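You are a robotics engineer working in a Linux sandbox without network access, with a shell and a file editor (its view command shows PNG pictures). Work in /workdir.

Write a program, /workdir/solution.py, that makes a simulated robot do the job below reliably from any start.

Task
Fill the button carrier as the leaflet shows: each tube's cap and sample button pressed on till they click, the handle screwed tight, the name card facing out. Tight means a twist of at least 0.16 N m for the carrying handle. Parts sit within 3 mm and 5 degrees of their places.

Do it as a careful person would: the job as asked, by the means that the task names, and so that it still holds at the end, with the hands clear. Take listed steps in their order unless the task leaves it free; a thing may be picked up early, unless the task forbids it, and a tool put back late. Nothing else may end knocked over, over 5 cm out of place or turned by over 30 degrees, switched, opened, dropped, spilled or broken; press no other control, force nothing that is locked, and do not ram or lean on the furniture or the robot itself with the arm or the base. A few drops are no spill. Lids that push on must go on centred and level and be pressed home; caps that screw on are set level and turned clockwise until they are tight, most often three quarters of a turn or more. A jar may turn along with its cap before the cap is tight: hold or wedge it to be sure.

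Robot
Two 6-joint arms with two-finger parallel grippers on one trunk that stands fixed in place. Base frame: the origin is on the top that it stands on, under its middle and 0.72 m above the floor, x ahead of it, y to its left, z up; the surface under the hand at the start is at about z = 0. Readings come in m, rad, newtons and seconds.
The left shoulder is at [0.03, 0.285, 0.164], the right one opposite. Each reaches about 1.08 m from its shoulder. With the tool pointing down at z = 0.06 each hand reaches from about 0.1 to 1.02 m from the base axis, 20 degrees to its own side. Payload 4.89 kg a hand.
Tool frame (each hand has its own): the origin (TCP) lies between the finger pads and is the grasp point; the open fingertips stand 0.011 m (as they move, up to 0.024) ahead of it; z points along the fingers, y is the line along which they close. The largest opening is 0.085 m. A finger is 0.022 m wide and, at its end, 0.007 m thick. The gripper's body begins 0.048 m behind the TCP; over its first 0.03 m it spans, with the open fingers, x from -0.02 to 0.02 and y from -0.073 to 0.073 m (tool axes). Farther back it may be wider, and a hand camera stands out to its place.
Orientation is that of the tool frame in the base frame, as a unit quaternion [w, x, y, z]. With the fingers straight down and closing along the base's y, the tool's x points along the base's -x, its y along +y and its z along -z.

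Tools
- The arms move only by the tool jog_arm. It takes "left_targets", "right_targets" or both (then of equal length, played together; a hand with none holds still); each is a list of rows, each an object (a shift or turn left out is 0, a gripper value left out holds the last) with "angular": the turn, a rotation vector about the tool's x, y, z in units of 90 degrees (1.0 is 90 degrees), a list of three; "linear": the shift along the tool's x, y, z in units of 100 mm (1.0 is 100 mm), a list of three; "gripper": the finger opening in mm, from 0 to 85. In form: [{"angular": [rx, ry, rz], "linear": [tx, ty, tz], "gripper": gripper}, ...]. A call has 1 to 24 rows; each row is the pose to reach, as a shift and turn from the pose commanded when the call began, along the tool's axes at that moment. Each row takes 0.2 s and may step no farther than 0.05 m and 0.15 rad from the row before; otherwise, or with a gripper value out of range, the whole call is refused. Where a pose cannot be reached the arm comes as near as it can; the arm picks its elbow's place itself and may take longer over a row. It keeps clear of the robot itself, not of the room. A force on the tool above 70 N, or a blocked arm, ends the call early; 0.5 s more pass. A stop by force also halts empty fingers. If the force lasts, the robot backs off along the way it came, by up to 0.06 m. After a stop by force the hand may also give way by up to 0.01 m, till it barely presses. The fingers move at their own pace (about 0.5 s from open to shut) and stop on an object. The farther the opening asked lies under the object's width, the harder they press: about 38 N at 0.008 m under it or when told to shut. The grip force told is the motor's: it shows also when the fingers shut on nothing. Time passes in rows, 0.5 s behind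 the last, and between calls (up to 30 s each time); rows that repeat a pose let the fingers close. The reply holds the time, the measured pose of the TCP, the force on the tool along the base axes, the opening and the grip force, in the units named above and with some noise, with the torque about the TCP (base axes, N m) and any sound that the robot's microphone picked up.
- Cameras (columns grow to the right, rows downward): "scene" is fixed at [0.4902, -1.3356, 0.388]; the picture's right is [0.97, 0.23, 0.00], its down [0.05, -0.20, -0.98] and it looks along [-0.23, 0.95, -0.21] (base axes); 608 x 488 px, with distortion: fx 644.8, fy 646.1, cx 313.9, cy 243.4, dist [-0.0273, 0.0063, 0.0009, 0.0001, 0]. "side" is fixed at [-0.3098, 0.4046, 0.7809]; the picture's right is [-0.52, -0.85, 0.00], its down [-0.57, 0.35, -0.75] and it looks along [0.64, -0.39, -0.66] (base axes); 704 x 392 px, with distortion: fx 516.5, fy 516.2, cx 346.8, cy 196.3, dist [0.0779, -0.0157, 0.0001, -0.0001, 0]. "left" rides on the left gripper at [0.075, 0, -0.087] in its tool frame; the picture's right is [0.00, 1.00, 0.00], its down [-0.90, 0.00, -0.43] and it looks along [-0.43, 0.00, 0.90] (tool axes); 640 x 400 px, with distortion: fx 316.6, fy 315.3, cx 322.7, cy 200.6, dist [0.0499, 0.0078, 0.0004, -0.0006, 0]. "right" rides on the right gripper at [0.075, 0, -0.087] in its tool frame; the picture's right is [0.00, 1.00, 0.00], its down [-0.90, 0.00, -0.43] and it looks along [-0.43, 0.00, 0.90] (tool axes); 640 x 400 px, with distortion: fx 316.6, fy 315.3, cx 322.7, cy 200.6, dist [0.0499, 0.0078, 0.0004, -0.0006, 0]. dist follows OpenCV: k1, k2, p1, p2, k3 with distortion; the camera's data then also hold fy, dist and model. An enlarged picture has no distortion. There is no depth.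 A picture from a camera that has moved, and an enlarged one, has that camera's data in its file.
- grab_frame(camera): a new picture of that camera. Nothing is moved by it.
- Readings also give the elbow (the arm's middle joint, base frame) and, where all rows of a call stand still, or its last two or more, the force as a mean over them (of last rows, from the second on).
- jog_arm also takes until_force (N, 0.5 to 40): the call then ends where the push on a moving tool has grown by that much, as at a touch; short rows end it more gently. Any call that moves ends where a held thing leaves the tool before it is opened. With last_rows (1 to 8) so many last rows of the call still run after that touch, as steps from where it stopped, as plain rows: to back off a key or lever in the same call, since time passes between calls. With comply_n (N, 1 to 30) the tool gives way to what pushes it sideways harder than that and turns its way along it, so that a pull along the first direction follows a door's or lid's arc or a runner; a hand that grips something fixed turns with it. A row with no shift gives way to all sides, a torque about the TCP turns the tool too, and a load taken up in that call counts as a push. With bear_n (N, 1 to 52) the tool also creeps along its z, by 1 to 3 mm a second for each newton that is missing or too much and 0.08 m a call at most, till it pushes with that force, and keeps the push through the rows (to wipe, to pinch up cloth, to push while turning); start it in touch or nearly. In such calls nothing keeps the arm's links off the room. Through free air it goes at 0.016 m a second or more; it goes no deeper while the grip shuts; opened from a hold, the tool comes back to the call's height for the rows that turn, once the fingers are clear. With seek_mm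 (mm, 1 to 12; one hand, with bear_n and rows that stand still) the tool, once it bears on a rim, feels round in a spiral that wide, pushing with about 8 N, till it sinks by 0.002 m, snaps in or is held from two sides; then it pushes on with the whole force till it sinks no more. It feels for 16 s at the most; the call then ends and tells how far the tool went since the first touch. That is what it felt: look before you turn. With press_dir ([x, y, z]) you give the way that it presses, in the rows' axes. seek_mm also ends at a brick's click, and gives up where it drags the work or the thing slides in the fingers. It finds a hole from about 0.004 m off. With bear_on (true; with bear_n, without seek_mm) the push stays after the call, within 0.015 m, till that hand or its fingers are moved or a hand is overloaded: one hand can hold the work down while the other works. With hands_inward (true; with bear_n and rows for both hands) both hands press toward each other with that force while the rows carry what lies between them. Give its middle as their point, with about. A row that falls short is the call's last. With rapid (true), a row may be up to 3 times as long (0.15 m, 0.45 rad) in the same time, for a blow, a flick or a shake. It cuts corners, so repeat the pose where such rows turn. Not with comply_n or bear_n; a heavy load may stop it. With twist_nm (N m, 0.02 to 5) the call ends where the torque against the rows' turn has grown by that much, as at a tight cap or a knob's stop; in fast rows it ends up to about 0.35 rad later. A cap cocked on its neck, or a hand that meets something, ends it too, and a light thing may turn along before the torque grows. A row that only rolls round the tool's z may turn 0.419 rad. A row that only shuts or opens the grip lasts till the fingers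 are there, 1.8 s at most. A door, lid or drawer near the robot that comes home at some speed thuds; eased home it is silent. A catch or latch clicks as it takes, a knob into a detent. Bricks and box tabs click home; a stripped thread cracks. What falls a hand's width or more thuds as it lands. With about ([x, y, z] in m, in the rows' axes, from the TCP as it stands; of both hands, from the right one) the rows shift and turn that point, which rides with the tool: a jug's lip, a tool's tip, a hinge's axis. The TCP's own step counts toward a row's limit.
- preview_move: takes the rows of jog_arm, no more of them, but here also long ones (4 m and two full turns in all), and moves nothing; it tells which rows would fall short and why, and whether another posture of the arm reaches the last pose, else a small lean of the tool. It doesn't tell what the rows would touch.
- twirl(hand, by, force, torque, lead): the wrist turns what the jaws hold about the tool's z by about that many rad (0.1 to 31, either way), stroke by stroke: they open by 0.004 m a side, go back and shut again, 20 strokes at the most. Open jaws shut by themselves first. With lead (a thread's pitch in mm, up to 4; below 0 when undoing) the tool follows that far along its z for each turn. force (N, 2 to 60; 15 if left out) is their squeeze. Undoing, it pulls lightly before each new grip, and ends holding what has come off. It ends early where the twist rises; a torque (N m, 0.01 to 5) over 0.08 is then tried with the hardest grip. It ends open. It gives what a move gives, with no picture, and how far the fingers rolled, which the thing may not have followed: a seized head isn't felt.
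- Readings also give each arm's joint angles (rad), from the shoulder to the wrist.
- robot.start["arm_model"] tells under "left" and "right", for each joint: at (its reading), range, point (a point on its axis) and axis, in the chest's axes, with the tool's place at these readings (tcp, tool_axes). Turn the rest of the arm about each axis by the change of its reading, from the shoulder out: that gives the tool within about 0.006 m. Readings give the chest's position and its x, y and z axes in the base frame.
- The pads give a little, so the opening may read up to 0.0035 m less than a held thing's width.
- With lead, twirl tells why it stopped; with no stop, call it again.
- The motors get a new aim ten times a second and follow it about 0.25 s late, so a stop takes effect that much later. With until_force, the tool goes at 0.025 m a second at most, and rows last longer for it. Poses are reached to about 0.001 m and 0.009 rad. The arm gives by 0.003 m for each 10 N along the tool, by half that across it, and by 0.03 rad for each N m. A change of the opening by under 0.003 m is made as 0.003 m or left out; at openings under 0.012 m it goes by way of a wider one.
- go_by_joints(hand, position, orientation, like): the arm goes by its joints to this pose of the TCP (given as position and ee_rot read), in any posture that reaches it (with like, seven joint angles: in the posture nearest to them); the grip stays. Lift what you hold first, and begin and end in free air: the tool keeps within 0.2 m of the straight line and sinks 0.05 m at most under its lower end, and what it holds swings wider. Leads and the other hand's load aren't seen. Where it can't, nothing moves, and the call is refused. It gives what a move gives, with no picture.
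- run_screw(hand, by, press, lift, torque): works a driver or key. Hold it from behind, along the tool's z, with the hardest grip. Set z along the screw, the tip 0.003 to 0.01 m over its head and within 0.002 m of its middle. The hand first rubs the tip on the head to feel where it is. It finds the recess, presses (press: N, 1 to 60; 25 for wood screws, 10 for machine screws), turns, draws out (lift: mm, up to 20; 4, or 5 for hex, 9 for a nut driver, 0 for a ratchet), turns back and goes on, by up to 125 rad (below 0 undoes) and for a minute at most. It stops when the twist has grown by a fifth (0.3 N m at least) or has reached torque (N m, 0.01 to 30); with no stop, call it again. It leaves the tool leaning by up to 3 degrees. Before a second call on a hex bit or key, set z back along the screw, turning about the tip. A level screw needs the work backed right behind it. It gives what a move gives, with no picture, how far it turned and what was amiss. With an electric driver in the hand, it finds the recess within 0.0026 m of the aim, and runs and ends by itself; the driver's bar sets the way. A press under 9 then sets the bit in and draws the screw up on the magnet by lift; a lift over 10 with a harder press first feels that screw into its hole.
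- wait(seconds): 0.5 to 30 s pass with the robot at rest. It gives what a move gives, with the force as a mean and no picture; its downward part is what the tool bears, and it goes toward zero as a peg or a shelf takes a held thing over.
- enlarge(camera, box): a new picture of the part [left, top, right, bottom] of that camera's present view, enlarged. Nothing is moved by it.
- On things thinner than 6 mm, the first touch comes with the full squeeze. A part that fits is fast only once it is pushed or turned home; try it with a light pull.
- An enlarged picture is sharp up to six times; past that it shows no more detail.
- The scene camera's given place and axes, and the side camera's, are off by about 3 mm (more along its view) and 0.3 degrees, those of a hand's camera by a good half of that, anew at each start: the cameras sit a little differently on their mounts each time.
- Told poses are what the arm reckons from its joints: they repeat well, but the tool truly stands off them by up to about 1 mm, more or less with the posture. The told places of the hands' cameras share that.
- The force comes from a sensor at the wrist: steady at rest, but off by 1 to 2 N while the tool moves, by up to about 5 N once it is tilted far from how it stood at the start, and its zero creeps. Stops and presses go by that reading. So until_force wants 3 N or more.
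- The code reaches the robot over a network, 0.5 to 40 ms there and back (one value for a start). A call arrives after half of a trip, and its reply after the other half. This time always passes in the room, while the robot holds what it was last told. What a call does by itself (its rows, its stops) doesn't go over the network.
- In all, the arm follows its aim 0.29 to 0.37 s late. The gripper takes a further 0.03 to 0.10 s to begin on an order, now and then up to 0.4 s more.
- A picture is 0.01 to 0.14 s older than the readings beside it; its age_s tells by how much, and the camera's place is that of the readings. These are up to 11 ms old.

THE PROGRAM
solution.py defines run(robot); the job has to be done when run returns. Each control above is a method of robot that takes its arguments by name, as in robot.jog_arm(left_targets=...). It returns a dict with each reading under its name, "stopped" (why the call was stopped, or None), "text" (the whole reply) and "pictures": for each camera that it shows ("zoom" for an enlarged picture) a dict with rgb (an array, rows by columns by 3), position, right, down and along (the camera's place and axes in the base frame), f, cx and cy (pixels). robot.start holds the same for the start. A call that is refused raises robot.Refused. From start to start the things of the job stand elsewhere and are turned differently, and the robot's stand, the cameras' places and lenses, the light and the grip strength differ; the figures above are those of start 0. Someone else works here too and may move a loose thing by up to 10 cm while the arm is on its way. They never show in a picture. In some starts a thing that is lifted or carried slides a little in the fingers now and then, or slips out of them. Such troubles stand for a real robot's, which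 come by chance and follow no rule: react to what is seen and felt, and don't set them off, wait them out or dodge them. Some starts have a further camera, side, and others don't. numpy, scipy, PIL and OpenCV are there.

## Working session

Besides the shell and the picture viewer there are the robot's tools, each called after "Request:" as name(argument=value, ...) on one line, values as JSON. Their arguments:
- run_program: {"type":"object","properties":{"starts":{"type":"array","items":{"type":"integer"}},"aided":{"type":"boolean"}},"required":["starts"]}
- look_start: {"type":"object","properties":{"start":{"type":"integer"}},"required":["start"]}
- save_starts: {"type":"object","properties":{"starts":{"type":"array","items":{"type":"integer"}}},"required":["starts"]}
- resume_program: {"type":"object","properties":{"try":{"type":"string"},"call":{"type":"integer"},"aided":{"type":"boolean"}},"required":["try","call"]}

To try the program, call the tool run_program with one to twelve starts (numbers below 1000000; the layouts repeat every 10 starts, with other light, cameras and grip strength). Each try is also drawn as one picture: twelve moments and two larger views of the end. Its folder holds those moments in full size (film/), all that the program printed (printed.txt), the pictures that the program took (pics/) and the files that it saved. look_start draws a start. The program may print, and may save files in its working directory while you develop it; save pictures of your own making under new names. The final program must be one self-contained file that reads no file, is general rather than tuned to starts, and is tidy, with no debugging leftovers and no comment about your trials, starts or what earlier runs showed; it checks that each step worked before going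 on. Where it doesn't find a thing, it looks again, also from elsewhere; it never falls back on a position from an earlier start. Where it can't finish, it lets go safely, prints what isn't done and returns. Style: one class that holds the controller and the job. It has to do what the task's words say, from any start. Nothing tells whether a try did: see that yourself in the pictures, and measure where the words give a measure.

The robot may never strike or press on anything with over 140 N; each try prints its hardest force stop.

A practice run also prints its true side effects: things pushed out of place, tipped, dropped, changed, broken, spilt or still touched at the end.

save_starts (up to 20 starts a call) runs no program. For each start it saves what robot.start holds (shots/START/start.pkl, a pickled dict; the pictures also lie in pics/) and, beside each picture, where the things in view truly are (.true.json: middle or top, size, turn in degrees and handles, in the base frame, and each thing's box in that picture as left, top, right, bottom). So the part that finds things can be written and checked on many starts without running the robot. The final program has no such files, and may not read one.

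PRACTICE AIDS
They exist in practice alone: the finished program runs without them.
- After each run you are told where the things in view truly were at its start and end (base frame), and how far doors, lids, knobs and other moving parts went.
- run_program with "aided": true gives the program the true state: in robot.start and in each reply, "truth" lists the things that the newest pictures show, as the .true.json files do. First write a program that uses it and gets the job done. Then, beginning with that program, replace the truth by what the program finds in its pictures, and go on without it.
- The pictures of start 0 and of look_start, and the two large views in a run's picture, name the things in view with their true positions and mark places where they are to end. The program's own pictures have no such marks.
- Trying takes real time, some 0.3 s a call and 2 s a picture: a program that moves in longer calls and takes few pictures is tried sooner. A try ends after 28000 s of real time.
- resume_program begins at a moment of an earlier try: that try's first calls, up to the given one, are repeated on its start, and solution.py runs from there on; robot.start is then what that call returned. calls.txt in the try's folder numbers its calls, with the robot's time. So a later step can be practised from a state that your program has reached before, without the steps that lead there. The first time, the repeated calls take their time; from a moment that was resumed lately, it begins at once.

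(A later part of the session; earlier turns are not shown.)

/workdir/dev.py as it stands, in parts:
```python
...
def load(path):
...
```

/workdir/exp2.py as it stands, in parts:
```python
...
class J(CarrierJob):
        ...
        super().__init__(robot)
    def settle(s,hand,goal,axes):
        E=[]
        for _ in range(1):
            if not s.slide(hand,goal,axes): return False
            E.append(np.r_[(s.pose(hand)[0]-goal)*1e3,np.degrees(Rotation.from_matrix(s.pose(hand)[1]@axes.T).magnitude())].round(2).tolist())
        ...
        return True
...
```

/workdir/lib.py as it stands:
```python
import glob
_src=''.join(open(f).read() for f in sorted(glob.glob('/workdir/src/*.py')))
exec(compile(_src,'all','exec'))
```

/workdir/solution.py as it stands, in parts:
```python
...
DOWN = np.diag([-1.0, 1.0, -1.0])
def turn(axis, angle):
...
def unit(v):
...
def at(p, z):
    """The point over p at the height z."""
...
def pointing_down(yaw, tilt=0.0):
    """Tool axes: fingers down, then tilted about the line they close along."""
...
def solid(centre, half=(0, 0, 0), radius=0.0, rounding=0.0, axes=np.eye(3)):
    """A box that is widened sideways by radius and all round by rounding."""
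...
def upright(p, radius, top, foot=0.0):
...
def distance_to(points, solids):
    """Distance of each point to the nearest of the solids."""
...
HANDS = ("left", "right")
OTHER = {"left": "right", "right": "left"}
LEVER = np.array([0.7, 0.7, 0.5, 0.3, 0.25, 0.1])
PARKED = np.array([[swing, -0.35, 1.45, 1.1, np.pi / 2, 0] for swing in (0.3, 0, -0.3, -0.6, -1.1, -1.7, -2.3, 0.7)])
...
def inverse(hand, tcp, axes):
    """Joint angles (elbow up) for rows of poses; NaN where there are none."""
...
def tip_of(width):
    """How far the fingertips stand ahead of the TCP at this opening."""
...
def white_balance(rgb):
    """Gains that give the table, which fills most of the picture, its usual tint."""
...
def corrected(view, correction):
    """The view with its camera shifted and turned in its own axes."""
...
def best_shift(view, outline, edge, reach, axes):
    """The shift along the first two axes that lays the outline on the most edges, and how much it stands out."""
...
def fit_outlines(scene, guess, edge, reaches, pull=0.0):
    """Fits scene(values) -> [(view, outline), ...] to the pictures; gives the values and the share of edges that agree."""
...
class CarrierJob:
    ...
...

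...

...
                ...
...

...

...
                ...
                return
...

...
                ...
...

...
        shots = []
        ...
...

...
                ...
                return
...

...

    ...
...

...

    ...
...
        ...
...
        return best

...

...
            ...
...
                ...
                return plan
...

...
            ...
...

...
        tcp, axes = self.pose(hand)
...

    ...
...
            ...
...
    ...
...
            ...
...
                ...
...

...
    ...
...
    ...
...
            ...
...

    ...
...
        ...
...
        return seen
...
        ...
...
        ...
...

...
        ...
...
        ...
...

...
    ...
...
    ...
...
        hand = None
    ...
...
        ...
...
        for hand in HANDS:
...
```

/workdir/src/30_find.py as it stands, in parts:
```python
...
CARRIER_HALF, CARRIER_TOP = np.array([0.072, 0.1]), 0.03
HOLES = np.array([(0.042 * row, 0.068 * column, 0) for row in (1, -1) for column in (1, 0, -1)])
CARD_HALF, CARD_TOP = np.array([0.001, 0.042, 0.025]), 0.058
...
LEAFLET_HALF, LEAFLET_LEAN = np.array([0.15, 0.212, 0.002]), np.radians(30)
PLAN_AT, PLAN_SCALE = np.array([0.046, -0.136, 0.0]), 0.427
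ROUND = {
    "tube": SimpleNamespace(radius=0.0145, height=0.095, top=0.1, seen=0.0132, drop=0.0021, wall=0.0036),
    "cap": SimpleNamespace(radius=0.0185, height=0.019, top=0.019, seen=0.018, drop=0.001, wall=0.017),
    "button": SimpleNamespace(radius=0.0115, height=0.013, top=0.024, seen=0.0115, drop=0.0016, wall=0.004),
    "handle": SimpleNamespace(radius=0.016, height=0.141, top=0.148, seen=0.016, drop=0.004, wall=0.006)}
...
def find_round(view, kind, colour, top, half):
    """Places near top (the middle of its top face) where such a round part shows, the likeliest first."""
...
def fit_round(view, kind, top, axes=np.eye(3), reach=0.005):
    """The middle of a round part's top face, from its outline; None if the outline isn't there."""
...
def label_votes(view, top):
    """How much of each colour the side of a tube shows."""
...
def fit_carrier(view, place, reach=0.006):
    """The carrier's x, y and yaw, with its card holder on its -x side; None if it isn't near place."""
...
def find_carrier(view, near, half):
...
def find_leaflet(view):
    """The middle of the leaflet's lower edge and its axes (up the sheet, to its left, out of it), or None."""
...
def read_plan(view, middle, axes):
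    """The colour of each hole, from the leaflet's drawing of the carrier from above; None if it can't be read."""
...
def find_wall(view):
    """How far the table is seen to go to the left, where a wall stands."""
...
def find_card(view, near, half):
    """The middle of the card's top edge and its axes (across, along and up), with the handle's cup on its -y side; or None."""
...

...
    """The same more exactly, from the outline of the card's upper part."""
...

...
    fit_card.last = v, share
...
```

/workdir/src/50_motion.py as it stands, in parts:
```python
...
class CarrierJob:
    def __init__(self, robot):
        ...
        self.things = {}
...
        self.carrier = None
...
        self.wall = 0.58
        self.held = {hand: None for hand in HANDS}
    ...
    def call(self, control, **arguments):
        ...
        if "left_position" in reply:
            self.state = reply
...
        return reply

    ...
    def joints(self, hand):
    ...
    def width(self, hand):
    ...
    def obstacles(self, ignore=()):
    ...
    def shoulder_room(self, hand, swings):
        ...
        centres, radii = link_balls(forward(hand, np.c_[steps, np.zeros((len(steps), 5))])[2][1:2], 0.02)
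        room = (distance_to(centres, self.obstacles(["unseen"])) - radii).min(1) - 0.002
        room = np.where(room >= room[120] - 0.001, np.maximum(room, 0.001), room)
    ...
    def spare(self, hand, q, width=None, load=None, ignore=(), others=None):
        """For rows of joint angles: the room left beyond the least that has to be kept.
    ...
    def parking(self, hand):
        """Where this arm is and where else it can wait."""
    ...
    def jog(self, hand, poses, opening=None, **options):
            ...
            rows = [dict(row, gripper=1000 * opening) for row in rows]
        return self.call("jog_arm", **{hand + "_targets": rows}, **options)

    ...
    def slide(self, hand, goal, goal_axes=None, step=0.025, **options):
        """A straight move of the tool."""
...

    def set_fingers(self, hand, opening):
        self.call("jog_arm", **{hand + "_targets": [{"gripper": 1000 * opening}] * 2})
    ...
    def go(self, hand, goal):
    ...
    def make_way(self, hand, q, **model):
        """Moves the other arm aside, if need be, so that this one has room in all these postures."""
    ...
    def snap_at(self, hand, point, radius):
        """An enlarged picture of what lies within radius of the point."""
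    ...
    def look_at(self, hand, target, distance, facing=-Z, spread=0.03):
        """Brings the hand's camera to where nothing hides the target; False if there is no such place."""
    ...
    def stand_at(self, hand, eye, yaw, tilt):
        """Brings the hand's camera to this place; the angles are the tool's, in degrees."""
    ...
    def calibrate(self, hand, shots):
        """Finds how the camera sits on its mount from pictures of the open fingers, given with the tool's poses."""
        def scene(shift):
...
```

```bash
cd /workdir; ls src; python3 - <<'E'
s=open('src/30_find.py').read()
s=s.replace('''    shift, _ = best_shift(*scene(np.zeros(3))[0], white_edge, reach, axes)
    v, share = fit_outlines(scene, shift @ axes, white_edge, (0.003, 0.0015, 0.0012))
    fit_card.last = v, share
    return (top + axes @ at(v, 0), turn(Z, v[2]) @ axes) if share > 0.5 else None
''','''    v = np.zeros(3)
    for reach in (0.004, 0.012):
        v = v + best_shift(*scene(v)[0], white_edge, reach, axes)[0] @ axes
        v, share = fit_outlines(scene, v, white_edge, (0.003, 0.0015, 0.0012))
    fit_card.last = v, share
    return (top + axes @ at(v, 0), turn(Z, v[2]) @ axes) if share > 0.6 else None
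''').replace("def fit_card(view, top, axes, reach=0.004):","def fit_card(view, top, axes):")
open('src/30_find.py','w').write(s)
E
cat > src/40_parts.py <<'E'


# ---------------------------------------------------------------- holding the parts

HOLDER = np.array([-0.083, 0.0, 0.0])
# The width between the fingers, how deep under its top a part is gripped, how far the fingertips reach past that
# point, the height of its top in the carrier, and the height of its top while its place is looked at.
HOLD = {
    "tube": SimpleNamespace(width=0.029, depth=0.016, inset=0.016, seated=0.103, hover=0.15),
    "cap": SimpleNamespace(width=0.037, depth=0.0085, inset=0.0075, seated=0.11, hover=0.175),
    "button": SimpleNamespace(width=0.023, depth=0.002, inset=0.003, seated=0.1172, hover=0.18),
    "handle": SimpleNamespace(width=0.032, depth=0.011, inset=0.013, seated=0.17, hover=0.215),
    "card": SimpleNamespace(width=0.002, depth=0.008, inset=0.007, seated=0.058, hover=0.095)}
LIFT, PLAY, SQUEEZE = 0.05, 0.016, 0.007
YAWS = [turn(Z, yaw) for yaw in np.radians(np.arange(0, 360, 15))]


def part_solids(kind, top, axes):
    if kind == "card":
        return [solid(top - CARD_HALF[2] * axes[:, 2], CARD_HALF, axes=axes)]
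    shape = ROUND[kind]
    pieces = [(shape.radius, 0.024), (0.0075, shape.height)] if kind == "handle" else [(shape.radius, shape.height)]
    return [solid(top - length / 2 * axes[:, 2], (0, 0, length / 2), radius, axes=axes) for radius, length in pieces]


def stand_solids(kind, top, axes):
    """What a part stands in at the start."""
    if kind == "card":
        return [solid(at(top, 0.011), (0.006, 0.046, 0.011), axes=axes), upright(top - 0.115 * axes[:, 1], 0.018, 0.035)]
    return {"tube": [upright(top, 0.045, 0.03)], "handle": [upright(top, 0.018, 0.035)]}.get(kind, [])


def part_balls(kind):
    """A part as balls (x, y, z, radius) from the middle of its top."""
    return np.array({
        "tube": [(0, 0, -d, 0.0145) for d in np.linspace(0.012, 0.083, 7)],
        "cap": [(0.0095 * np.cos(a), 0.0095 * np.sin(a), -0.0095, 0.0105) for a in np.arange(8) * np.pi / 4],
        "button": [(0, 0, -0.003, 0.0115)],
        "handle": [(0, 0, -0.012, 0.017)] + [(0, 0, -d, 0.0075) for d in np.linspace(0.03, 0.135, 10)],
        "card": [(0, y, -d, 0.004) for y in np.linspace(-0.039, 0.039, 8) for d in (0.004, 0.025, 0.046)]}[kind])


def grasps(kind):
    """Ways to hold a part, the best first: a cost, and the TCP and the tool's axes from the middle of its top."""
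    hold, ways = HOLD[kind], []
    sides = itertools.product((np.pi / 2, -np.pi / 2), (0, 0.016, -0.016, 0.032, -0.032)) if kind == "card" else [(0, 0)]
    for (yaw, along), tilt in itertools.product(sides, (0, 12, -12, 24, -24, 36, -36, 45, -45)):
        axes = pointing_down(yaw, np.radians(tilt))
        raised = 0.005 * abs(np.sin(np.radians(tilt))) * (kind in ("cap", "button"))
        tcp = along * Y + (raised - hold.depth) * Z - (tip_of(hold.width) - hold.inset) * axes[:, 2]
        ways.append(SimpleNamespace(cost=abs(tilt) / 30 + 0.3 * (tilt < 0) + 10 * abs(along), tcp=tcp, axes=axes))
    return sorted(ways, key=lambda way: way.cost)


def tool_for(grasp, top, axes):
    """The pose of the tool when a part that is held so has this pose."""
    return top + axes @ grasp.tcp, axes @ grasp.axes
E
cat > src/60_job.py <<'E'

    # -- what is where

    def note(self, part, top, axes=np.eye(3)):
        part.top, part.axes = top, axes
        self.things[part.name] = part_solids(part.kind, top, axes)

    def note_carrier(self, place):
        self.carrier = place
        self.things["carrier"] = [solid(at(place, CARRIER_TOP / 2), np.r_[CARRIER_HALF, CARRIER_TOP / 2], axes=turn(Z, place[2]))]
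        for part in self.parts.values():
            if part.placed:
                self.note(part, self.seat(part), turn(Z, place[2]))

    def seat(self, part):
        """Where the top of a part belongs."""
        offset = HOLES[self.layout.index(part.colour)] if part.colour else HOLDER * (part.kind == "card")
        return at(self.carrier, HOLD[part.kind].seated) + turn(Z, self.carrier[2]) @ offset

    def detect(self, part, view, near, half):
        """The pose in which the view shows a part that is still to be fitted, within half of near; or None."""
        if part.kind == "card":
            return find_card(view, near, half)
        tops = find_round(view, part.kind, part.colour, at(near, ROUND[part.kind].top), half)
        tops = [top for top in tops if all(norm((top - wrong)[:2]) > 0.012 for wrong in part.not_at)]
        if part.kind == "tube":
            index = list(COLOURS).index(part.colour)
            votes = [label_votes(view, top) for top in tops]
            tops = [top for top, vote in zip(tops, votes) if vote[index] > max(0.35, np.delete(vote, index).max())]
        return (tops[0], np.eye(3)) if tops else None

    def take_in(self, view, parts):
        """Notes those of the parts that the view shows, and gives the others."""
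        missing = []
        for part in parts:
            near, half = ZONES[part.kind] if part.top is None else (part.top, 0.13)
            pose = self.detect(part, view, near, half)
            if pose is None:
                missing.append(part)
            else:
                self.note(part, *pose)
                self.things[part.name + "'s stand"] = stand_solids(part.kind, *pose)
        return missing

    def views_of(self, target, distance=0.38, hands=None):
        """Pictures of a place from one side after another."""
        hands = hands or sorted(HANDS, key=lambda hand: norm(self.pose(hand)[0] - target))
        for facing, hand in itertools.product((-Z - 0.2 * X, -Z + 0.4 * Y, -Z - 0.4 * Y, -Z - 0.6 * X), hands):
            if self.look_at(hand, target, distance, unit(facing)):
                yield self.snap(hand)

    def search(self, part):
        """Looks for a part round where it was last seen, and notes where its fellows are as well."""
        fellows = [p for p in self.parts.values() if p.kind == part.kind and not p.placed and p.top is not None and p is not part]
        for view in self.views_of(at(ZONES[part.kind][0] if part.top is None else part.top, 0.03)):
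            self.take_in(view, fellows)
            if not self.take_in(view, [part]):
                return
        raise RuntimeError(f"the {part.name} is not to be seen")

    def search_carrier(self, first=()):
        near = ZONES["carrier"][0] if self.carrier is None else at(self.carrier, 0)
        for view in itertools.chain(first, self.views_of(near)):
            place = find_carrier(view, near, 0.15)
            if place is not None:
                return self.note_carrier(place)
        raise RuntimeError("the carrier is not to be seen")

    def tour(self, hand, posts):
        """Pictures from several posts, which also serve to calibrate the camera."""
        shots = []
        for eye, tilt in posts:
            if self.stand_at(hand, np.array(eye), 0, tilt):
                if not shots:
                    self.gains[hand] = white_balance(255 * self.snap(hand).rgb)
                shots.append((self.snap(hand), self.pose(hand)))
        if not shots or not self.calibrate(hand, shots):
            raise RuntimeError(f"the {hand} camera doesn't show the fingers where they should be")
        return [corrected(view, self.correction[hand]) for view, _ in shots]

    def read_leaflet(self, views):
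        for view in itertools.chain(views, self.views_of(ZONES["leaflet"][0], 0.48)):
            found = find_leaflet(view)
            if found is None:
                continue
            foot, axes = found
            sheet = solid(foot + LEAFLET_HALF[0] * axes[:, 0], LEAFLET_HALF, rounding=0.003, axes=axes)
            behind = solid(at(foot + 2 * LEAFLET_HALF[0] * axes[:, 0], 0.13), (0.015, LEAFLET_HALF[1], 0.13), axes=axes @ turn(Y, np.pi / 2 - LEAFLET_LEAN))
            self.things["leaflet"] = [sheet, behind]
            self.layout = read_plan(view, foot + axes @ PLAN_AT, axes)
            if self.layout is None and self.look_at("right", foot + axes @ PLAN_AT, 0.4):
                self.layout = read_plan(self.snap_at("right", foot + axes @ PLAN_AT, 0.07), foot + axes @ PLAN_AT, axes)
            if self.layout:
                return
        raise RuntimeError("the leaflet can't be read")

    def survey(self):
        """Finds everything from well above it."""
        self.things["unseen"] = [solid((0.5, -0.35, 0.12), (0.2, 0.35, 0.15)), solid((0.3, 0, 0.05), (0.45, 0.6, 0.05))]
        self.slide("right", at(self.pose("right")[0], 0.36))
        views = self.tour("right", POSTS["right"])
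        missing = [part for part in self.parts.values() if part.kind != "tube"]
        for view in views:
            missing = self.take_in(view, missing)
        self.read_leaflet(views[::-1])
        self.search_carrier(views)
        if self.parts["handle", None].top is None:
            self.search(self.parts["handle", None])
        views = self.tour("left", POSTS["left"])
        self.wall = max(self.wall, *map(find_wall, views))
        missing = [part for part in self.parts.values() if part.top is None]
        for view in views:
            missing = self.take_in(view, missing)
        for part in missing:
            if part.top is None and part.kind != "card":
                self.search(part)
        del self.things["unseen"]

    # -- picking up and carrying

    def goals(self, part):
        """The poses in which a part may be set in its place, and their costs."""
        seat = self.seat(part)
        if part.kind != "card":
            return [(seat, axes) for axes in YAWS], np.zeros(len(YAWS))
        leans = np.array([0, 3, 6, 10])
        foot, axes = seat - 2 * CARD_HALF[2] * Z, turn(Z, self.carrier[2] + np.pi * (part.face > 0))
        leaning = [turn(turn(Z, self.carrier[2]) @ Y, -np.radians(lean)) @ axes for lean in leans]
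        return [(foot + 2 * CARD_HALF[2] * a[:, 2], a) for a in leaning], leans / 3

    def options(self, hand, grasp, poses, rises, width, ignore):
        """For each pose of a part: the arm's joint angles at these heights over it, and what its lack of room costs."""
        tcp, axes = map(np.array, zip(*(tool_for(grasp, *pose) for pose in poses)))
        q = np.array([inverse(hand, tcp + rise * Z, axes) for rise in rises])
        places = self.parking(OTHER[hand])
        room = self.spare(hand, q.reshape(-1, 6), width, np.empty((0, 4)), ignore, places).reshape(len(places), len(rises), -1).min(1).max(0)
        usable = (room > 0) & (np.abs(q[0] - q[-1]).max(1) < 1)
        return q, np.where(usable, 60 * np.maximum(0.012 - room, 0), np.inf)

    def place_options(self, hand, grasp, part):
        hold = HOLD[part.kind]
        poses, costs = self.goals(part)
        rises = np.linspace(0, hold.hover - hold.seated, 4)
        below = [p.name for p in self.parts.values() if p.colour == part.colour and part.colour]
        q, cost = self.options(hand, grasp, poses, rises, hold.width + (0.004 if part.kind == "card" else PLAY), [part.name] + below)
        return poses, q, cost + costs

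    def plan(self, part):
        """Chooses the hand and the grasp that have the most room at both ends of the way."""
        starts = [(part.top, part.axes @ axes) for axes in (YAWS[:1] if part.kind == "card" else YAWS)]
        best = SimpleNamespace(cost=np.inf)
        for grasp, hand in itertools.product(grasps(part.kind), HANDS):
            if best.cost < grasp.cost + 0.4 and hand == HANDS[0]:
                break
            pick, pick_cost = self.options(hand, grasp, starts, (0, LIFT / 2, LIFT), HOLD[part.kind].width + PLAY, [part.name])
            if np.isfinite(pick_cost).any():
                _, place, place_cost = self.place_options(hand, grasp, part)
                ways = 0.3 * np.abs(pick[-1][:, None] - place[-1]) @ LEVER + 0.15 * (np.abs(pick[-1] - self.joints(hand)) @ LEVER)[:, None]
                cost = np.nan_to_num(grasp.cost + pick_cost[:, None] + place_cost + ways, nan=np.inf, posinf=np.inf)
                i, k = np.unravel_index(cost.argmin(), cost.shape)
                if cost[i, k] < best.cost:
                    best = SimpleNamespace(cost=cost[i, k], hand=hand, grasp=grasp, axes=starts[i][1], postures=np.vstack([place[-1, k], pick[:, i]]))
        if best.cost == np.inf:
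            raise RuntimeError(f"no hand has room for the {part.name}")
        return best

    def spot(self, hand, part, half):
        """The exact pose of a part that is near the hand and within half of where it was noted; or None."""
        view = self.snap_at(hand, part.top, 0.025 + half + 0.03 * (part.kind == "card"))
        if part.kind == "card":
            return fit_card(view, part.top, part.axes)
        pose = self.detect(part, view, part.top, half)
        top = pose and fit_round(view, part.kind, pose[0])
        return None if top is None else (top, part.axes)

    def approach(self, part):
        """Brings a hand over a part, wherever that is by then."""
        for _ in range(5):
            plan = self.plan(part)
            hand, opening = plan.hand, HOLD[part.kind].width + PLAY
            if abs(self.width(hand) - opening) > 0.003:
                self.set_fingers(hand, opening)
            if not (self.make_way(hand, plan.postures, ignore=[part.name]) and self.go(hand, plan.postures[-1])):
                raise RuntimeError(f"the way to the {part.name} is not clear")
            expected, pose = part.top, self.spot(hand, part, 0.025)
            if pose is None:
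                self.search(part)
                if norm(part.top - expected) < 0.006:
                    part.not_at.append(part.top) if part.doubted else None
                    part.doubted = True
                continue
            self.note(part, *pose)
            if norm(part.top - expected) < 0.008:
                return plan
        raise RuntimeError(f"the {part.name} can't be made out")

    def pick(self, part):
        plan = self.approach(part)
        hand, hold = plan.hand, HOLD[part.kind]
        part_axes = part.axes if part.kind == "card" else plan.axes
        tcp, axes = tool_for(plan.grasp, part.top, part_axes)
        clear = hold.depth + hold.inset + 0.008
        if not (self.slide(hand, tcp + clear * Z, axes) and self.slide(hand, tcp, axes, step=0.008, until_force=6)):
            self.slide(hand, self.pose(hand)[0] + LIFT * Z)
            raise RuntimeError(f"something is in the way of the fingers at the {part.name}")
        self.set_fingers(hand, max(hold.width - SQUEEZE, 0))
        tcp, axes = self.pose(hand)
        top = part.top - axes[:, 1] * ((part.top - tcp) @ axes[:, 1])
        self.take_hold(hand, part, top, part_axes)
        del self.things[part.name]
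        if self.grips(hand):
            self.slide(hand, tcp + LIFT * Z, step=0.012)
        return hand

    def take_hold(self, hand, part, top, part_axes):
        """Notes that the hand holds a part, which is in this pose now."""
        tcp, axes = self.pose(hand)
        balls = part_balls(part.kind)
        balls[:, :3] = (top + balls[:, :3] @ part_axes.T - tcp) @ axes
        self.held[hand] = SimpleNamespace(part=part, tcp=(tcp - top) @ part_axes, axes=part_axes.T @ axes, balls=balls)

    def held_pose(self, hand):
        tcp, axes = self.pose(hand)
        part_axes = axes @ self.held[hand].axes.T
        return tcp - part_axes @ self.held[hand].tcp, part_axes

    def grips(self, hand):
        return abs(self.width(hand) - HOLD[self.held[hand].part.kind].width + 0.001) < 0.003

    def check_hold(self, hand):
        """Makes sure that the part is still in the fingers, and sees how it sits there."""
        part, (top, axes) = self.held[hand].part, self.held_pose(hand)
        if not self.grips(hand):
            self.held[hand] = None
            raise RuntimeError(f"the {part.name} is not in the fingers")
        view = self.snap_at(hand, top, 0.06 if part.kind == "card" else 0.03)
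        seen = None if part.kind == "card" else fit_round(view, part.kind, top, axes)
        if seen is not None:
            self.take_hold(hand, part, seen, axes)

    def carry(self, hand):
        """Brings the held part over its place, and gives the pose in which it is to be set there."""
        part = self.held[hand].part
        for _ in range(4):
            poses, q, cost = self.place_options(hand, self.held[hand], part)
            best = np.nan_to_num(cost + 0.3 * np.abs(q[-1] - self.joints(hand)) @ LEVER, nan=np.inf, posinf=np.inf).argmin()
            if cost[best] == np.inf or not self.make_way(hand, q[-1:, best]):
                raise RuntimeError(f"there is no room to set the {part.name} in its place")
            arrived = self.go(hand, q[-1, best])
            self.check_hold(hand)
            if not arrived:
                continue
            planned, yaw = self.seat(part), self.carrier[2]
            seat = self.sight_seat(hand, part)
            if seat is None:
                self.search_carrier([self.snap(hand)])
            elif norm(seat - planned) < 0.008:
                top, axes = poses[best]
                return top + seat - planned, turn(Z, self.carrier[2] - yaw) @ axes
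        raise RuntimeError(f"the {part.name} doesn't get to its place")

    def sight_seat(self, hand, part):
        """Measures from close by where the top of a part has to go; None if that place isn't there."""
        seat = self.seat(part)
        if part.kind in ("cap", "button"):
            below = {"cap": "tube", "button": "cap"}[part.kind]
            top = at(seat, HOLD[below].seated)
            top = fit_round(self.snap_at(hand, top, 0.035), below, top)
            return None if top is None else at(top, seat[2])
        place = fit_carrier(self.snap(hand), self.carrier)
        if place is None:
            return None
        self.note_carrier(place)
        return self.seat(part)

    # -- setting down

    def lower(self, hand, top, axes, start, force):
        """Lowers the held part from start over a pose till it touches; gives how far its top is still over that pose."""
        tcp, tool = tool_for(self.held[hand], top, axes)
        self.slide(hand, tcp + start * Z, tool, step=0.012, until_force=force)
        if not self.state["stopped"]:
            self.slide(hand, tcp - 0.006 * Z, tool, step=0.004, until_force=force)
        return self.held_pose(hand)[0][2] - top[2]

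    def set_in(self, hand, top, axes, start, force, inside):
        """Lowers the held part into its place, feeling round for the opening if it stops more than inside over it."""
        part = self.held[hand].part
        if self.lower(hand, top, axes, start, force) > inside:
            self.jog(hand, [self.pose(hand)] * 4, bear_n=force, seek_mm=3, press_dir=(-Z @ self.pose(hand)[1]).tolist())
        if self.held_pose(hand)[0][2] - top[2] > inside:
            self.slide(hand, self.pose(hand)[0] + 0.02 * Z, step=0.012)
            raise RuntimeError(f"the {part.name} doesn't go in")

    def release(self, hand, play=PLAY):
        part, pose = self.held[hand].part, self.held_pose(hand)
        self.set_fingers(hand, HOLD[part.kind].width + play)
        self.held[hand] = None
        self.note(part, *pose)
        self.slide(hand, self.pose(hand)[0] + LIFT * Z, step=0.015)

    def see_seated(self, hand, part, over=0.0):
        """Checks that a round part stands in its place, and gives the middle of its top."""
        top = self.seat(part) + over * Z
        view = self.snap_at(hand, top, 0.04)
        seen = fit_round(view, part.kind, top)
        if seen is None:
            raise RuntimeError(f"the {part.name} is not in its place")
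        return seen

    def upright_over(self, hand, point, rises, width, ignore):
        """Brings the hand over a point with its fingers straight down, and gives the tool's axes."""
        grasp = SimpleNamespace(tcp=np.zeros(3), axes=DOWN)
        q, cost = self.options(hand, grasp, [(point, axes) for axes in YAWS], rises, width, ignore)
        best = np.nan_to_num(cost + np.abs(q[-1] - self.joints(hand)) @ LEVER, nan=np.inf, posinf=np.inf).argmin()
        if cost[best] == np.inf or not (self.make_way(hand, q[-1:, best]) and self.go(hand, q[-1, best])):
            raise RuntimeError("the hand has no room over the carrier")
        return YAWS[best] @ DOWN

    def press_home(self, hand, part):
        """Presses a cap or a button with the shut fingertips, harder and harder till it clicks."""
        tip = tip_of(0.0)
        axes = self.upright_over(hand, self.seat(part) + tip * Z, (0, 0.04), self.width(hand), [p.name for p in self.parts.values() if p.colour == part.colour])
        tcp = at(self.see_seated(hand, part, 0.001), HOLD[part.kind].seated + tip)
        self.set_fingers(hand, 0.0)
        self.slide(hand, tcp + 0.012 * Z, axes, until_force=5)
        self.slide(hand, tcp - 0.004 * Z, axes, step=0.003, until_force=5)
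        level = self.state["stopped"] and self.pose(hand)[0][2] < tcp[2] + 0.004
        for force in (15, 28, 40, 52):
            if level and not self.clicked:
                self.jog(hand, [self.pose(hand)] * 4, bear_n=force)
        self.slide(hand, tcp + 0.035 * Z, axes)
        if not self.clicked:
            raise RuntimeError(f"the {part.name} doesn't click")

    def screw_tight(self, hand, part):
        """Runs the handle down its stud, then turns on till the twist is there."""
        grasp = grasps("handle")[0]
        axes = self.upright_over(hand, self.seat(part) + grasp.tcp, (0, 0.055), 0.048, [part.name])
        top = self.see_seated(hand, part, 0.005)
        self.slide(hand, top + grasp.tcp + 0.03 * Z, axes)
        if not self.slide(hand, top + grasp.tcp, axes, step=0.008, until_force=6):
            raise RuntimeError("something is in the way of the fingers at the handle")
        for _ in range(5):
            if self.call("twirl", hand=hand, by=12, force=15, torque=0.07, lead=1.25)["stopped"]:
                break
        twist = 0
        for _ in range(3):
            self.call("twirl", hand=hand, by=0.7, force=30, torque=1.5 * TIGHT, lead=1.25)
            twist = self.try_twist(hand)
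            if twist > 1.1 * TIGHT:
                break
        self.slide(hand, self.pose(hand)[0] + 0.06 * Z, step=0.015)
        if twist < TIGHT:
            raise RuntimeError(f"the handle takes a twist of only {twist:.2f} N m")

    def try_twist(self, hand):
        """Turns the knob on in small steps, and gives the twist that it then bears."""
        idle, twists = self.state[hand + "_torque"][2], []
        self.set_fingers(hand, 0.0)
        while len(twists) < 12 and (len(twists) < 2 or min(twists[-2:]) < 1.3 * TIGHT):
            self.call("jog_arm", **{hand + "_targets": [{"angular": [0, 0, 0.01]}] * 2})
            twists.append(self.state[hand + "_torque"][2] - idle)
        self.set_fingers(hand, HOLD["handle"].width + PLAY)
        return np.mean(twists[-2:])

    # -- the job

    def inspect_card(self, part):
        """Measures the card, and finds which of its faces is printed."""
        part.face = -1

    def put(self, part):
        """Brings a part into its place and lets go of it there."""
        hand = next((hand for hand in HANDS if self.held[hand]), None)
        if hand is None:
            if part.kind == "card":
                self.inspect_card(part)
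            hand = self.pick(part)
        top, axes = self.carry(hand)
        self.clicked = False
        start, force, inside = ENTRY[part.kind]
        self.set_in(hand, top, axes, start, force, inside)
        self.release(hand, 0.006 if part.kind == "card" else PLAY)
        part.placed = True
        return hand

    def fit(self, part):
        """Does one part's step, again if it goes wrong."""
        hand = None
        for attempt in range(5):
            try:
                if attempt and not part.placed and not any(self.held.values()):
                    self.search(part)
                if not part.placed:
                    hand = self.put(part)
                if part.kind == "tube":
                    self.see_seated(hand, part)
                elif part.kind == "handle":
                    self.screw_tight(hand, part)
                elif part.kind != "card":
                    self.press_home(hand, part)
                self.note_carrier(self.carrier)
                part.done = True
                return
            except RuntimeError as trouble:
                self.trouble = trouble
        raise self.trouble

    def steps(self):
        return [self.parts[kind, colour] for kind in HOLD for colour in (self.layout if kind in COLOURED else [None])]

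    def do(self):
        try:
            if self.layout is None:
                self.survey()
            for part in self.steps():
                if not part.done:
                    self.fit(part)
        except (RuntimeError, self.robot.Refused) as trouble:
            print("Stopped:", trouble)
            print("Not done:", ", ".join(part.name for part in self.parts.values() if not part.done))
        for hand in HANDS:
            if self.pose(hand)[0][2] < 0.25:
                self.go(hand, PARKED[1])


def run(robot):
    CarrierJob(robot).do()
E
cat >> src/40_parts.py <<'E'


TIGHT = 0.16
COLOURED = ("tube", "cap", "button")
# For setting a part in: from how far over its place it goes slowly, the force that ends its way, and how near it then is.
ENTRY = {"tube": (0.028, 12, 0.012), "cap": (0.018, 6, 0.006), "button": (0.012, 5, 0.0045),
         "handle": (0.02, 6, 0.009), "card": (0.018, 3, 0.006)}
# Where each kind of thing is looked for at first: the middle and the half sizes of an area.
ZONES = {"tube": (np.array([0.3, 0.28, 0]), 0.28), "cap": (np.array([0.17, -0.28, 0]), (0.19, 0.25)),
         "button": (np.array([0.25, -0.3, 0]), (0.15, 0.28)), "handle": (np.array([0.1, 0.2, 0]), 0.25),
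         "card": (np.array([0.1, 0.28, 0]), 0.2), "carrier": (np.array([0.2, 0, 0]), 0.15), "leaflet": (np.array([0.36, -0.33, 0]), 0.2)}
# Where the hands' cameras stand for the first look round, and the tools' tilt there in degrees.
POSTS = {"right": [((0.3, -0.25, 0.48), 18), ((0.2, 0.0, 0.5), 35), ((0.26, -0.36, 0.48), 20)],
         "left": [((0.42, 0.27, 0.48), 35), ((0.33, 0.2, 0.46), 25)]}
E
python3 - <<'E'
s=open('/workdir/src/50_motion.py').read()
s=s.replace('''        self.parts = {}
        self.carrier = None
''','''        self.parts = {(kind, colour): SimpleNamespace(kind=kind, colour=colour, name=f"{colour or ''} {kind}".strip(), top=None,
                                                      axes=np.eye(3), face=-1, not_at=[], doubted=False, placed=False, done=False)
                      for kind in HOLD for colour in (COLOURS if kind in COLOURED else [None])}
        self.carrier = None
        self.layout = None
        self.clicked = False
''')
s=s.replace('''            self.state = reply
        return reply''','''            self.state = reply
        self.clicked |= any(sound in str(reply.get("heard")) for sound in ("snap", "click"))
        return reply''')
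s=s.replace("room = (distance_to(centres, self.obstacles()) - radii)","room = (distance_to(centres, self.obstacles([\"unseen\"])) - radii)")
a=s.index("    def settle("); b=s.index("    def set_fingers(")
s=s[:a]+s[b:]
open('/workdir/src/50_motion.py','w').write(s)
E
cat > devlog.py <<'E'


# ======== development only
import pickle, os, glob, time, functools
def fmt(x):
    if isinstance(x,np.ndarray): return '('+' '.join(f'{v*1e3:.1f}' if x.size==3 and np.abs(x).max()<0.8 else f'{v:.2f}' for v in x.ravel())+')' if x.size<9 else 'R'
    if isinstance(x,(float,np.floating)): return f'{x:.4g}'
    if isinstance(x,(tuple,list)): return '['+' '.join(fmt(v) for v in x)+']'
    if isinstance(x,SimpleNamespace): return getattr(x,'name','ns')
    return str(x)
TN={'tube':'%s button tube','cap':'%s cap','button':'%s sample button'}
class Dev(CarrierJob):
    ncalls=0; npics=0; LOG=None
    def __init__(s,robot):
        P=robot.start.setdefault('pictures',{})
        for h in HANDS:
            if h not in P: P[h]=robot.grab_frame(camera=h)['pictures'][h]
        super().__init__(robot); s.tr={t['name']:t for t in robot.start.get('truth',[])}; s.saved=[]
        Dev.LOG=open('log.txt','w')
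    def log(s,*a,loud=False):
        line=f"[{s.state['time']:.0f}|{s.ncalls}] "+' '.join(fmt(x) for x in a); print(line,file=Dev.LOG,flush=True)
        if loud: print(line[:170])
    def call(s,control,**k):
        r=super().call(control,**k); s.ncalls+=1
        if r.get('pictures') and control in('grab_frame','enlarge'): s.fresh={t['name']:t for t in r.get('truth',[])}
        st=r.get('stopped')
        if r.get('heard'): s.log('    heard',r['heard'],loud='snap' not in str(r['heard']))
        if st and 'as much as was asked' not in st and 'twist at' not in st: s.log('    STOP',control,st[:150],loud=True)
        if control=='twirl': s.log('    twirl',k['by'],r.get('fingers rolled'),st,s.pose(k['hand'])[0])
        return r
    def snap(s,hand,box=None):
        v=super().snap(hand,box); s.last_view=v
        s.saved.append(dict(n=s.ncalls,hand=hand,box=box,eye=v.eye,axes=v.axes,lens=v.lens,dist=v.dist,gains=s.gains[hand],pose=s.pose(hand),width=s.width(hand),
            held=s.held[hand] and (s.held[hand].part.name,*s.held_pose(hand)),carrier=s.carrier,truth=s.fresh,why=__import__('sys')._getframe(2 if box else 1).f_code.co_name,now=getattr(s,'now',None),
            jpg=cv2.imencode('.png',np.uint8(np.clip(v.rgb,0,1)*255))[1] if False else None))
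        return v
    def truth(s,p):
        t=s.fresh.get('name card' if p.kind=='card' else TN.get(p.kind,'%s')%p.colour)
        return t
    def off(s,p,top,axes):
        t=s.truth(p)
        if not t: return 'no truth'
        h={'tube':0.0475,'cap':0.0093,'button':0.0063,'card':0.025}[p.kind]
        return ['truth-exp',np.array(t['centre'])-(top-h*axes[:,2]),'tilt',t.get('tilt'),'yaw',t.get('yaw')]
    def plan(s,p):
        t=time.time(); r=super().plan(p); s.log('  plan',r.hand,'cost',r.cost,'tilt',round(float(np.degrees(np.arcsin(r.grasp.axes[2,0])))),r.grasp.tcp,round(time.time()-t,1)); return r
    def spot(s,h,p,half):
        r=super().spot(h,p,half); s.log('  spot',r and r[0]-p.top,(fit_card.last[1:] if p.kind=='card' else getattr(fit_round,'last',[0])[1:]),r and s.off(p,*r),loud=r is None); return r
    def check_hold(s,h):
        p=s.held[h].part; a=s.held_pose(h)
        super().check_hold(h); b=s.held_pose(h); d=(b[0]-a[0])@s.pose(h)[1]; o=s.off(p,*a)
        s.log('  hold',s.width(h),s.state[h+'_finger_force'],'moved',d,'dr',fit_round.last[0][2]*1e3,fit_round.last[1:],o,loud=norm(d)>0.002 or (o!='no truth' and norm(o[1])>0.003))
    def sight_seat(s,h,p):
        a=s.seat(p); r=super().sight_seat(h,p); s.log('  seat',r,None if r is None else r-a,fit_round.last[1:] if p.kind in('cap','button') else fit_carrier.last,loud=r is None); return r
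    def lower(s,h,top,axes,start,force):
        r=super().lower(h,top,axes,start,force); s.log('  lower',r*1e3,(s.held_pose(h)[0]-top),s.force(h),bool(s.state['stopped']),loud=r>ENTRY[s.held[h].part.kind][2]); return r
    def see_seated(s,h,p,over=0.0):
        r=super().see_seated(h,p,over); s.log('  seated',r-s.seat(p),fit_round.last[1:],s.off(p,r,np.eye(3))); return r
    def try_twist(s,h):
        r=super().try_twist(h); s.log('  twist',r,loud=True); return r
    def search(s,p):
        s.log('  search',p,p.top,loud=True); super().search(p); s.log('  found',p.top,loud=True)
    def search_carrier(s,first=()):
        super().search_carrier(first); s.log('  carrier',s.carrier)
    def survey(s):
        super().survey(); s.log('survey',s.layout,s.wall,s.correction['left'][:3],s.correction['right'][:3])
        for p in s.parts.values():
            t=s.tr.get('name card' if p.kind=='card' else TN.get(p.kind,'%s')%p.colour); e=None if not t or p.top is None else norm((p.top-t['centre'])[:2])
            s.log('  ',p,p.top,e and e*1e3,loud=p.top is None or bool(e and e>0.006))
    def fit(s,p):
        s.now=p.name; s.log('FIT',p)
        pickle.dump({k:v for k,v in vars(s).items() if k not in('robot','state','saved','last_view','cameras')},open(f'ck_{p.name.replace(" ","_")}_{s.ncalls}.pkl','wb'))
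        super().fit(p)
    def __setattr__(s,k,v):
        if k=='trouble': s.log('  TROUBLE',v,loud=True)
        object.__setattr__(s,k,v)
def run(robot):
    j=Dev(robot)
    if RESUME:
        vars(j).update(pickle.load(open(glob.glob(f'/workdir/runs/{RESUME[0]}*/**/ck_{RESUME[1]}_*.pkl',recursive=True)[0],'rb')))
    try: j.do(); j.log('END',[p.name for p in j.parts.values() if not p.done],loud=True); extra(j)
    finally: pickle.dump(j.saved,open('views.pkl','wb'))
def extra(j):
    p=j.parts['card',None]; j.call('enlarge',camera='scene',box=[200,150,440,340]); j.log('card',j.truth(p),j.carrier and j.seat(p) if False else '')
RESUME=None
E
cat > mk.sh <<'E'
#!/bin/bash
# mk.sh dev [run part] | final
cd /workdir
if [ "$1" = final ]; then cat src/*.py > solution.py; else cat src/*.py devlog.py > solution.py; [ -n "$2" ] && echo "RESUME=('$2','$3')" >> solution.py; fi
[ -n "$4" ] && cat $4 >> solution.py
python3 -c "import solution"
E
chmod +x mk.sh; ./mk.sh dev
cat > dry.py <<'E'
from lib import *; from d8 import *
import sys,time
from t7 import views
class Fake(CarrierJob):
    def __init__(s,start):
        class R: pass
        r=R(); r.start=start; super().__init__(r); s.state={k:v for k,v in start.items() if k!='pictures'}; s.rows=0
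    def jog(s,hand,poses,opening=None,**o):
        p,ax=poses[-1]; q=inverse(hand,p,ax)[0]; assert np.isfinite(q).all(),'ik'
        x,y,z,w=Rotation.from_matrix(ax).as_quat(); s.state.update({hand+'_position':p,hand+'_ee_rot':[w,x,y,z],hand+'_joint angles':np.insert(q,2,0),'stopped':None}); s.rows+=len(poses); return s.state
    def set_fingers(s,hand,o): s.state[hand+'_grip_width']=o if o>0.039 or not getattr(s,'cur',None) else max(o,HOLD[s.cur.kind].width)
    def spot(s,h,p,half): return p.top,p.axes
    def check_hold(s,h): pass
    def sight_seat(s,h,p): return s.seat(p)
    def snap(s,h,box=None): return None
def setup(n):
    start=pickle.load(open(f'shots/{n%10 if n%10!=6 else 6}/start.pkl','rb')); j=Fake(start); V,T,D=views(20+n%10)
    j.slide('right',at(j.pose('right')[0],0.36)); miss=list(j.parts.values())
    for k in 'ACDB':
        if k in V: miss=j.take_in(V[k],miss)
    for p in miss:
        print('  missing',p.name); j.note(p,at(T[p.colour+' button tube']['centre'],0.1))
    j.read_leaflet([V['A']]); j.search_carrier([V['C']]); j.wall=find_wall(V['D']) if 'D' in V else 0.592
    return j
if __name__=='__main__':
  for n in map(int,sys.argv[1:]):
    j=setup(n); t=time.time(); line=f'{n}:'
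    for p in j.steps():
        try:
            j.cur=p; pl=j.plan(p); line+=f' {p.kind[0]}{pl.hand[0].upper()}{np.degrees(np.arcsin(pl.grasp.axes[2,0])):.0f}/{pl.cost:.1f}'
            h=j.pick(p); top,ax=j.carry(h)
            if p.kind=='card': line+=f' along {pl.grasp.tcp[1]*1e3:.0f} lean {np.degrees(np.arccos(min(ax[2,2],1))):.0f}'
            j.slide(h,*tool_for(j.held[h],top,ax)); j.cur=None; j.release(h,0.006 if p.kind=='card' else PLAY); p.placed=True; j.note_carrier(j.carrier)
            if p.kind in('cap','button'): j.upright_over(h,j.seat(p)+0.024*Z,(0,0.04),j.width(h),[q.name for q in j.parts.values() if q.colour==p.colour])
            if p.kind=='handle': j.upright_over(h,j.seat(p),(0,0.055),0.048,[p.name])
        except RuntimeError as e:
            line+=f' !!{e}!!'; j.held={h:None for h in HANDS}; p.placed=True; j.note_carrier(j.carrier)
    print(line,f'rows {j.rows} {time.time()-t:.0f}s',flush=True)
E
(python3 dry.py 0 1 2 3 4 > d1.txt 2>&1 & python3 dry.py 5 6 7 8 9 > d2.txt 2>&1; wait); cat d1.txt d2.txt
```

```text
00_head.py
10_geom.py
20_view.py
30_find.py
50_motion.py
0: tR0/0.5 tR0/0.4 tR0/0.5 tL0/0.5 tR0/0.7 tL0/0.5 cL0/0.5 cL-24/1.7 cL0/0.3 cL0/0.6 cL0/0.6 cL0/0.5 bL0/0.5 bL0/0.7 bL0/0.3 bL12/1.2 bL0/0.3 bL0/0.5 hR0/0.5 cR-12/5.9 along -36 lean 10 rows 1818 41s
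1: tR0/0.4 tR0/0.3 tR0/0.4 tL0/0.5 tR0/0.6 tL0/0.5 cL0/0.5 cL-24/1.6 cL0/0.3 cL0/0.4 cL0/0.8 cL0/0.5 bL0/0.5 bL0/0.8 bL0/0.3 bR12/1.1 bR0/0.4 bL0/0.6 hR0/0.7 !!no hand has room for the card!! rows 1517 31s
  missing teal tube
  missing yellow tube
  missing orange tube
2: tL0/0.4 tL0/0.3 tL0/0.4 tL0/0.6 tR0/0.6 tL0/0.5 cL0/0.5 cL-24/1.7 cL0/0.3 cL0/0.4 cL0/0.9 cL0/0.2 bL0/0.4 bL0/0.6 bL0/0.2 bL0/0.7 bL0/0.3 bL0/0.4 hR0/0.9 cR-12/6.1 along -36 lean 10 rows 1500 21s
  missing blue tube
  missing orange tube
3: tR0/0.4 tR0/0.3 tR0/0.5 tL0/0.4 tR0/0.7 tL0/0.5 cL0/0.5 cL-24/1.7 cL0/0.3 cL0/0.4 cL0/0.7 cL0/0.6 bL0/0.6 bR0/0.7 bR0/0.4 bR0/0.8 bR0/0.4 bR0/0.6 hR12/0.9 cR12/5.6 along -36 lean 10 rows 1801 41s
  missing blue tube
  missing orange tube
4: tL0/0.3 tL0/0.2 tL0/0.3 tL0/0.4 tL0/0.5 tL0/0.4 cL0/0.6 cL0/1.3 cL0/0.3 cL0/0.6 cL0/1.0 cL0/0.5 bL0/0.5 bL0/0.6 bL0/0.3 bL0/0.7 bL0/0.4 bL0/0.4 hL12/0.7 !!no hand has room for the card!! rows 1260 16s
  missing yellow tube
  missing yellow button
5: tR0/0.4 tL0/0.5 !!the yellow tube doesn't get to its place!! tL0/0.4 tR0/0.7 tR0/0.5 tL0/0.6 cL0/0.5 cL-24/1.7 cL0/0.2 cL-24/2.1 cL-12/1.3 cL0/0.2 bL0/0.6 bL0/0.4 bL0/0.4 bR12/1.2 bR0/0.5 bL0/0.7 hR0/0.5 !!no hand has room for the card!! rows 1514 45s
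6: tR0/0.5 tR0/0.3 tR0/0.4 tL0/0.4 tR0/0.7 tL0/0.5 cL0/0.5 cL-24/1.9 cL0/0.3 cL0/0.5 cL0/0.7 cL0/0.3 bL0/0.6 bR0/0.8 bR0/0.4 bR0/0.8 bR0/0.4 bR0/0.5 hR0/0.3 cR0/2.7 along -32 lean 3 rows 1532 23s
  missing blue tube
  missing yellow tube
  missing orange tube
7: tL0/0.3 tL0/0.2 tL0/0.4 tL0/0.4 tL0/0.5 tL0/0.4 cL0/0.5 cL-12/1.8 cL0/0.3 cL0/0.6 cL0/0.6 cL0/0.5 bL0/0.5 bL0/0.7 bL0/0.3 bL0/0.9 bL0/0.4 bL0/0.5 hL0/0.7 cR0/3.1 along 32 lean 3 rows 1592 36s
8: tR0/0.6 !!the pink tube doesn't get to its place!! tR0/0.4 tR0/0.5 tL0/0.5 tL0/0.8 tL0/0.7 cL0/0.6 cL0/0.7 cL0/0.3 cL0/0.6 cL0/0.7 cR0/0.7 bR0/0.6 bL0/0.7 bL0/0.4 bL0/0.8 bL0/0.4 bL0/0.5 hL24/1.0 !!no hand has room for the card!! rows 1554 37s
  missing purple tube
  missing blue tube
  missing teal tube
  missing yellow tube
  missing orange tube
9: tR0/0.5 tR0/0.4 tR0/0.5 tL0/0.4 tL0/0.7 tL0/0.6 cL0/0.5 cL-24/1.7 cL0/0.2 cL0/0.3 cL0/0.7 cL0/0.2 bL0/0.5 bL0/0.8 bL0/0.3 bR0/0.8 bR0/0.4 bL0/0.7 hR12/1.0 !!the way to the handle is not clear!! !!no hand has room for the card!! rows 1547 37s
```

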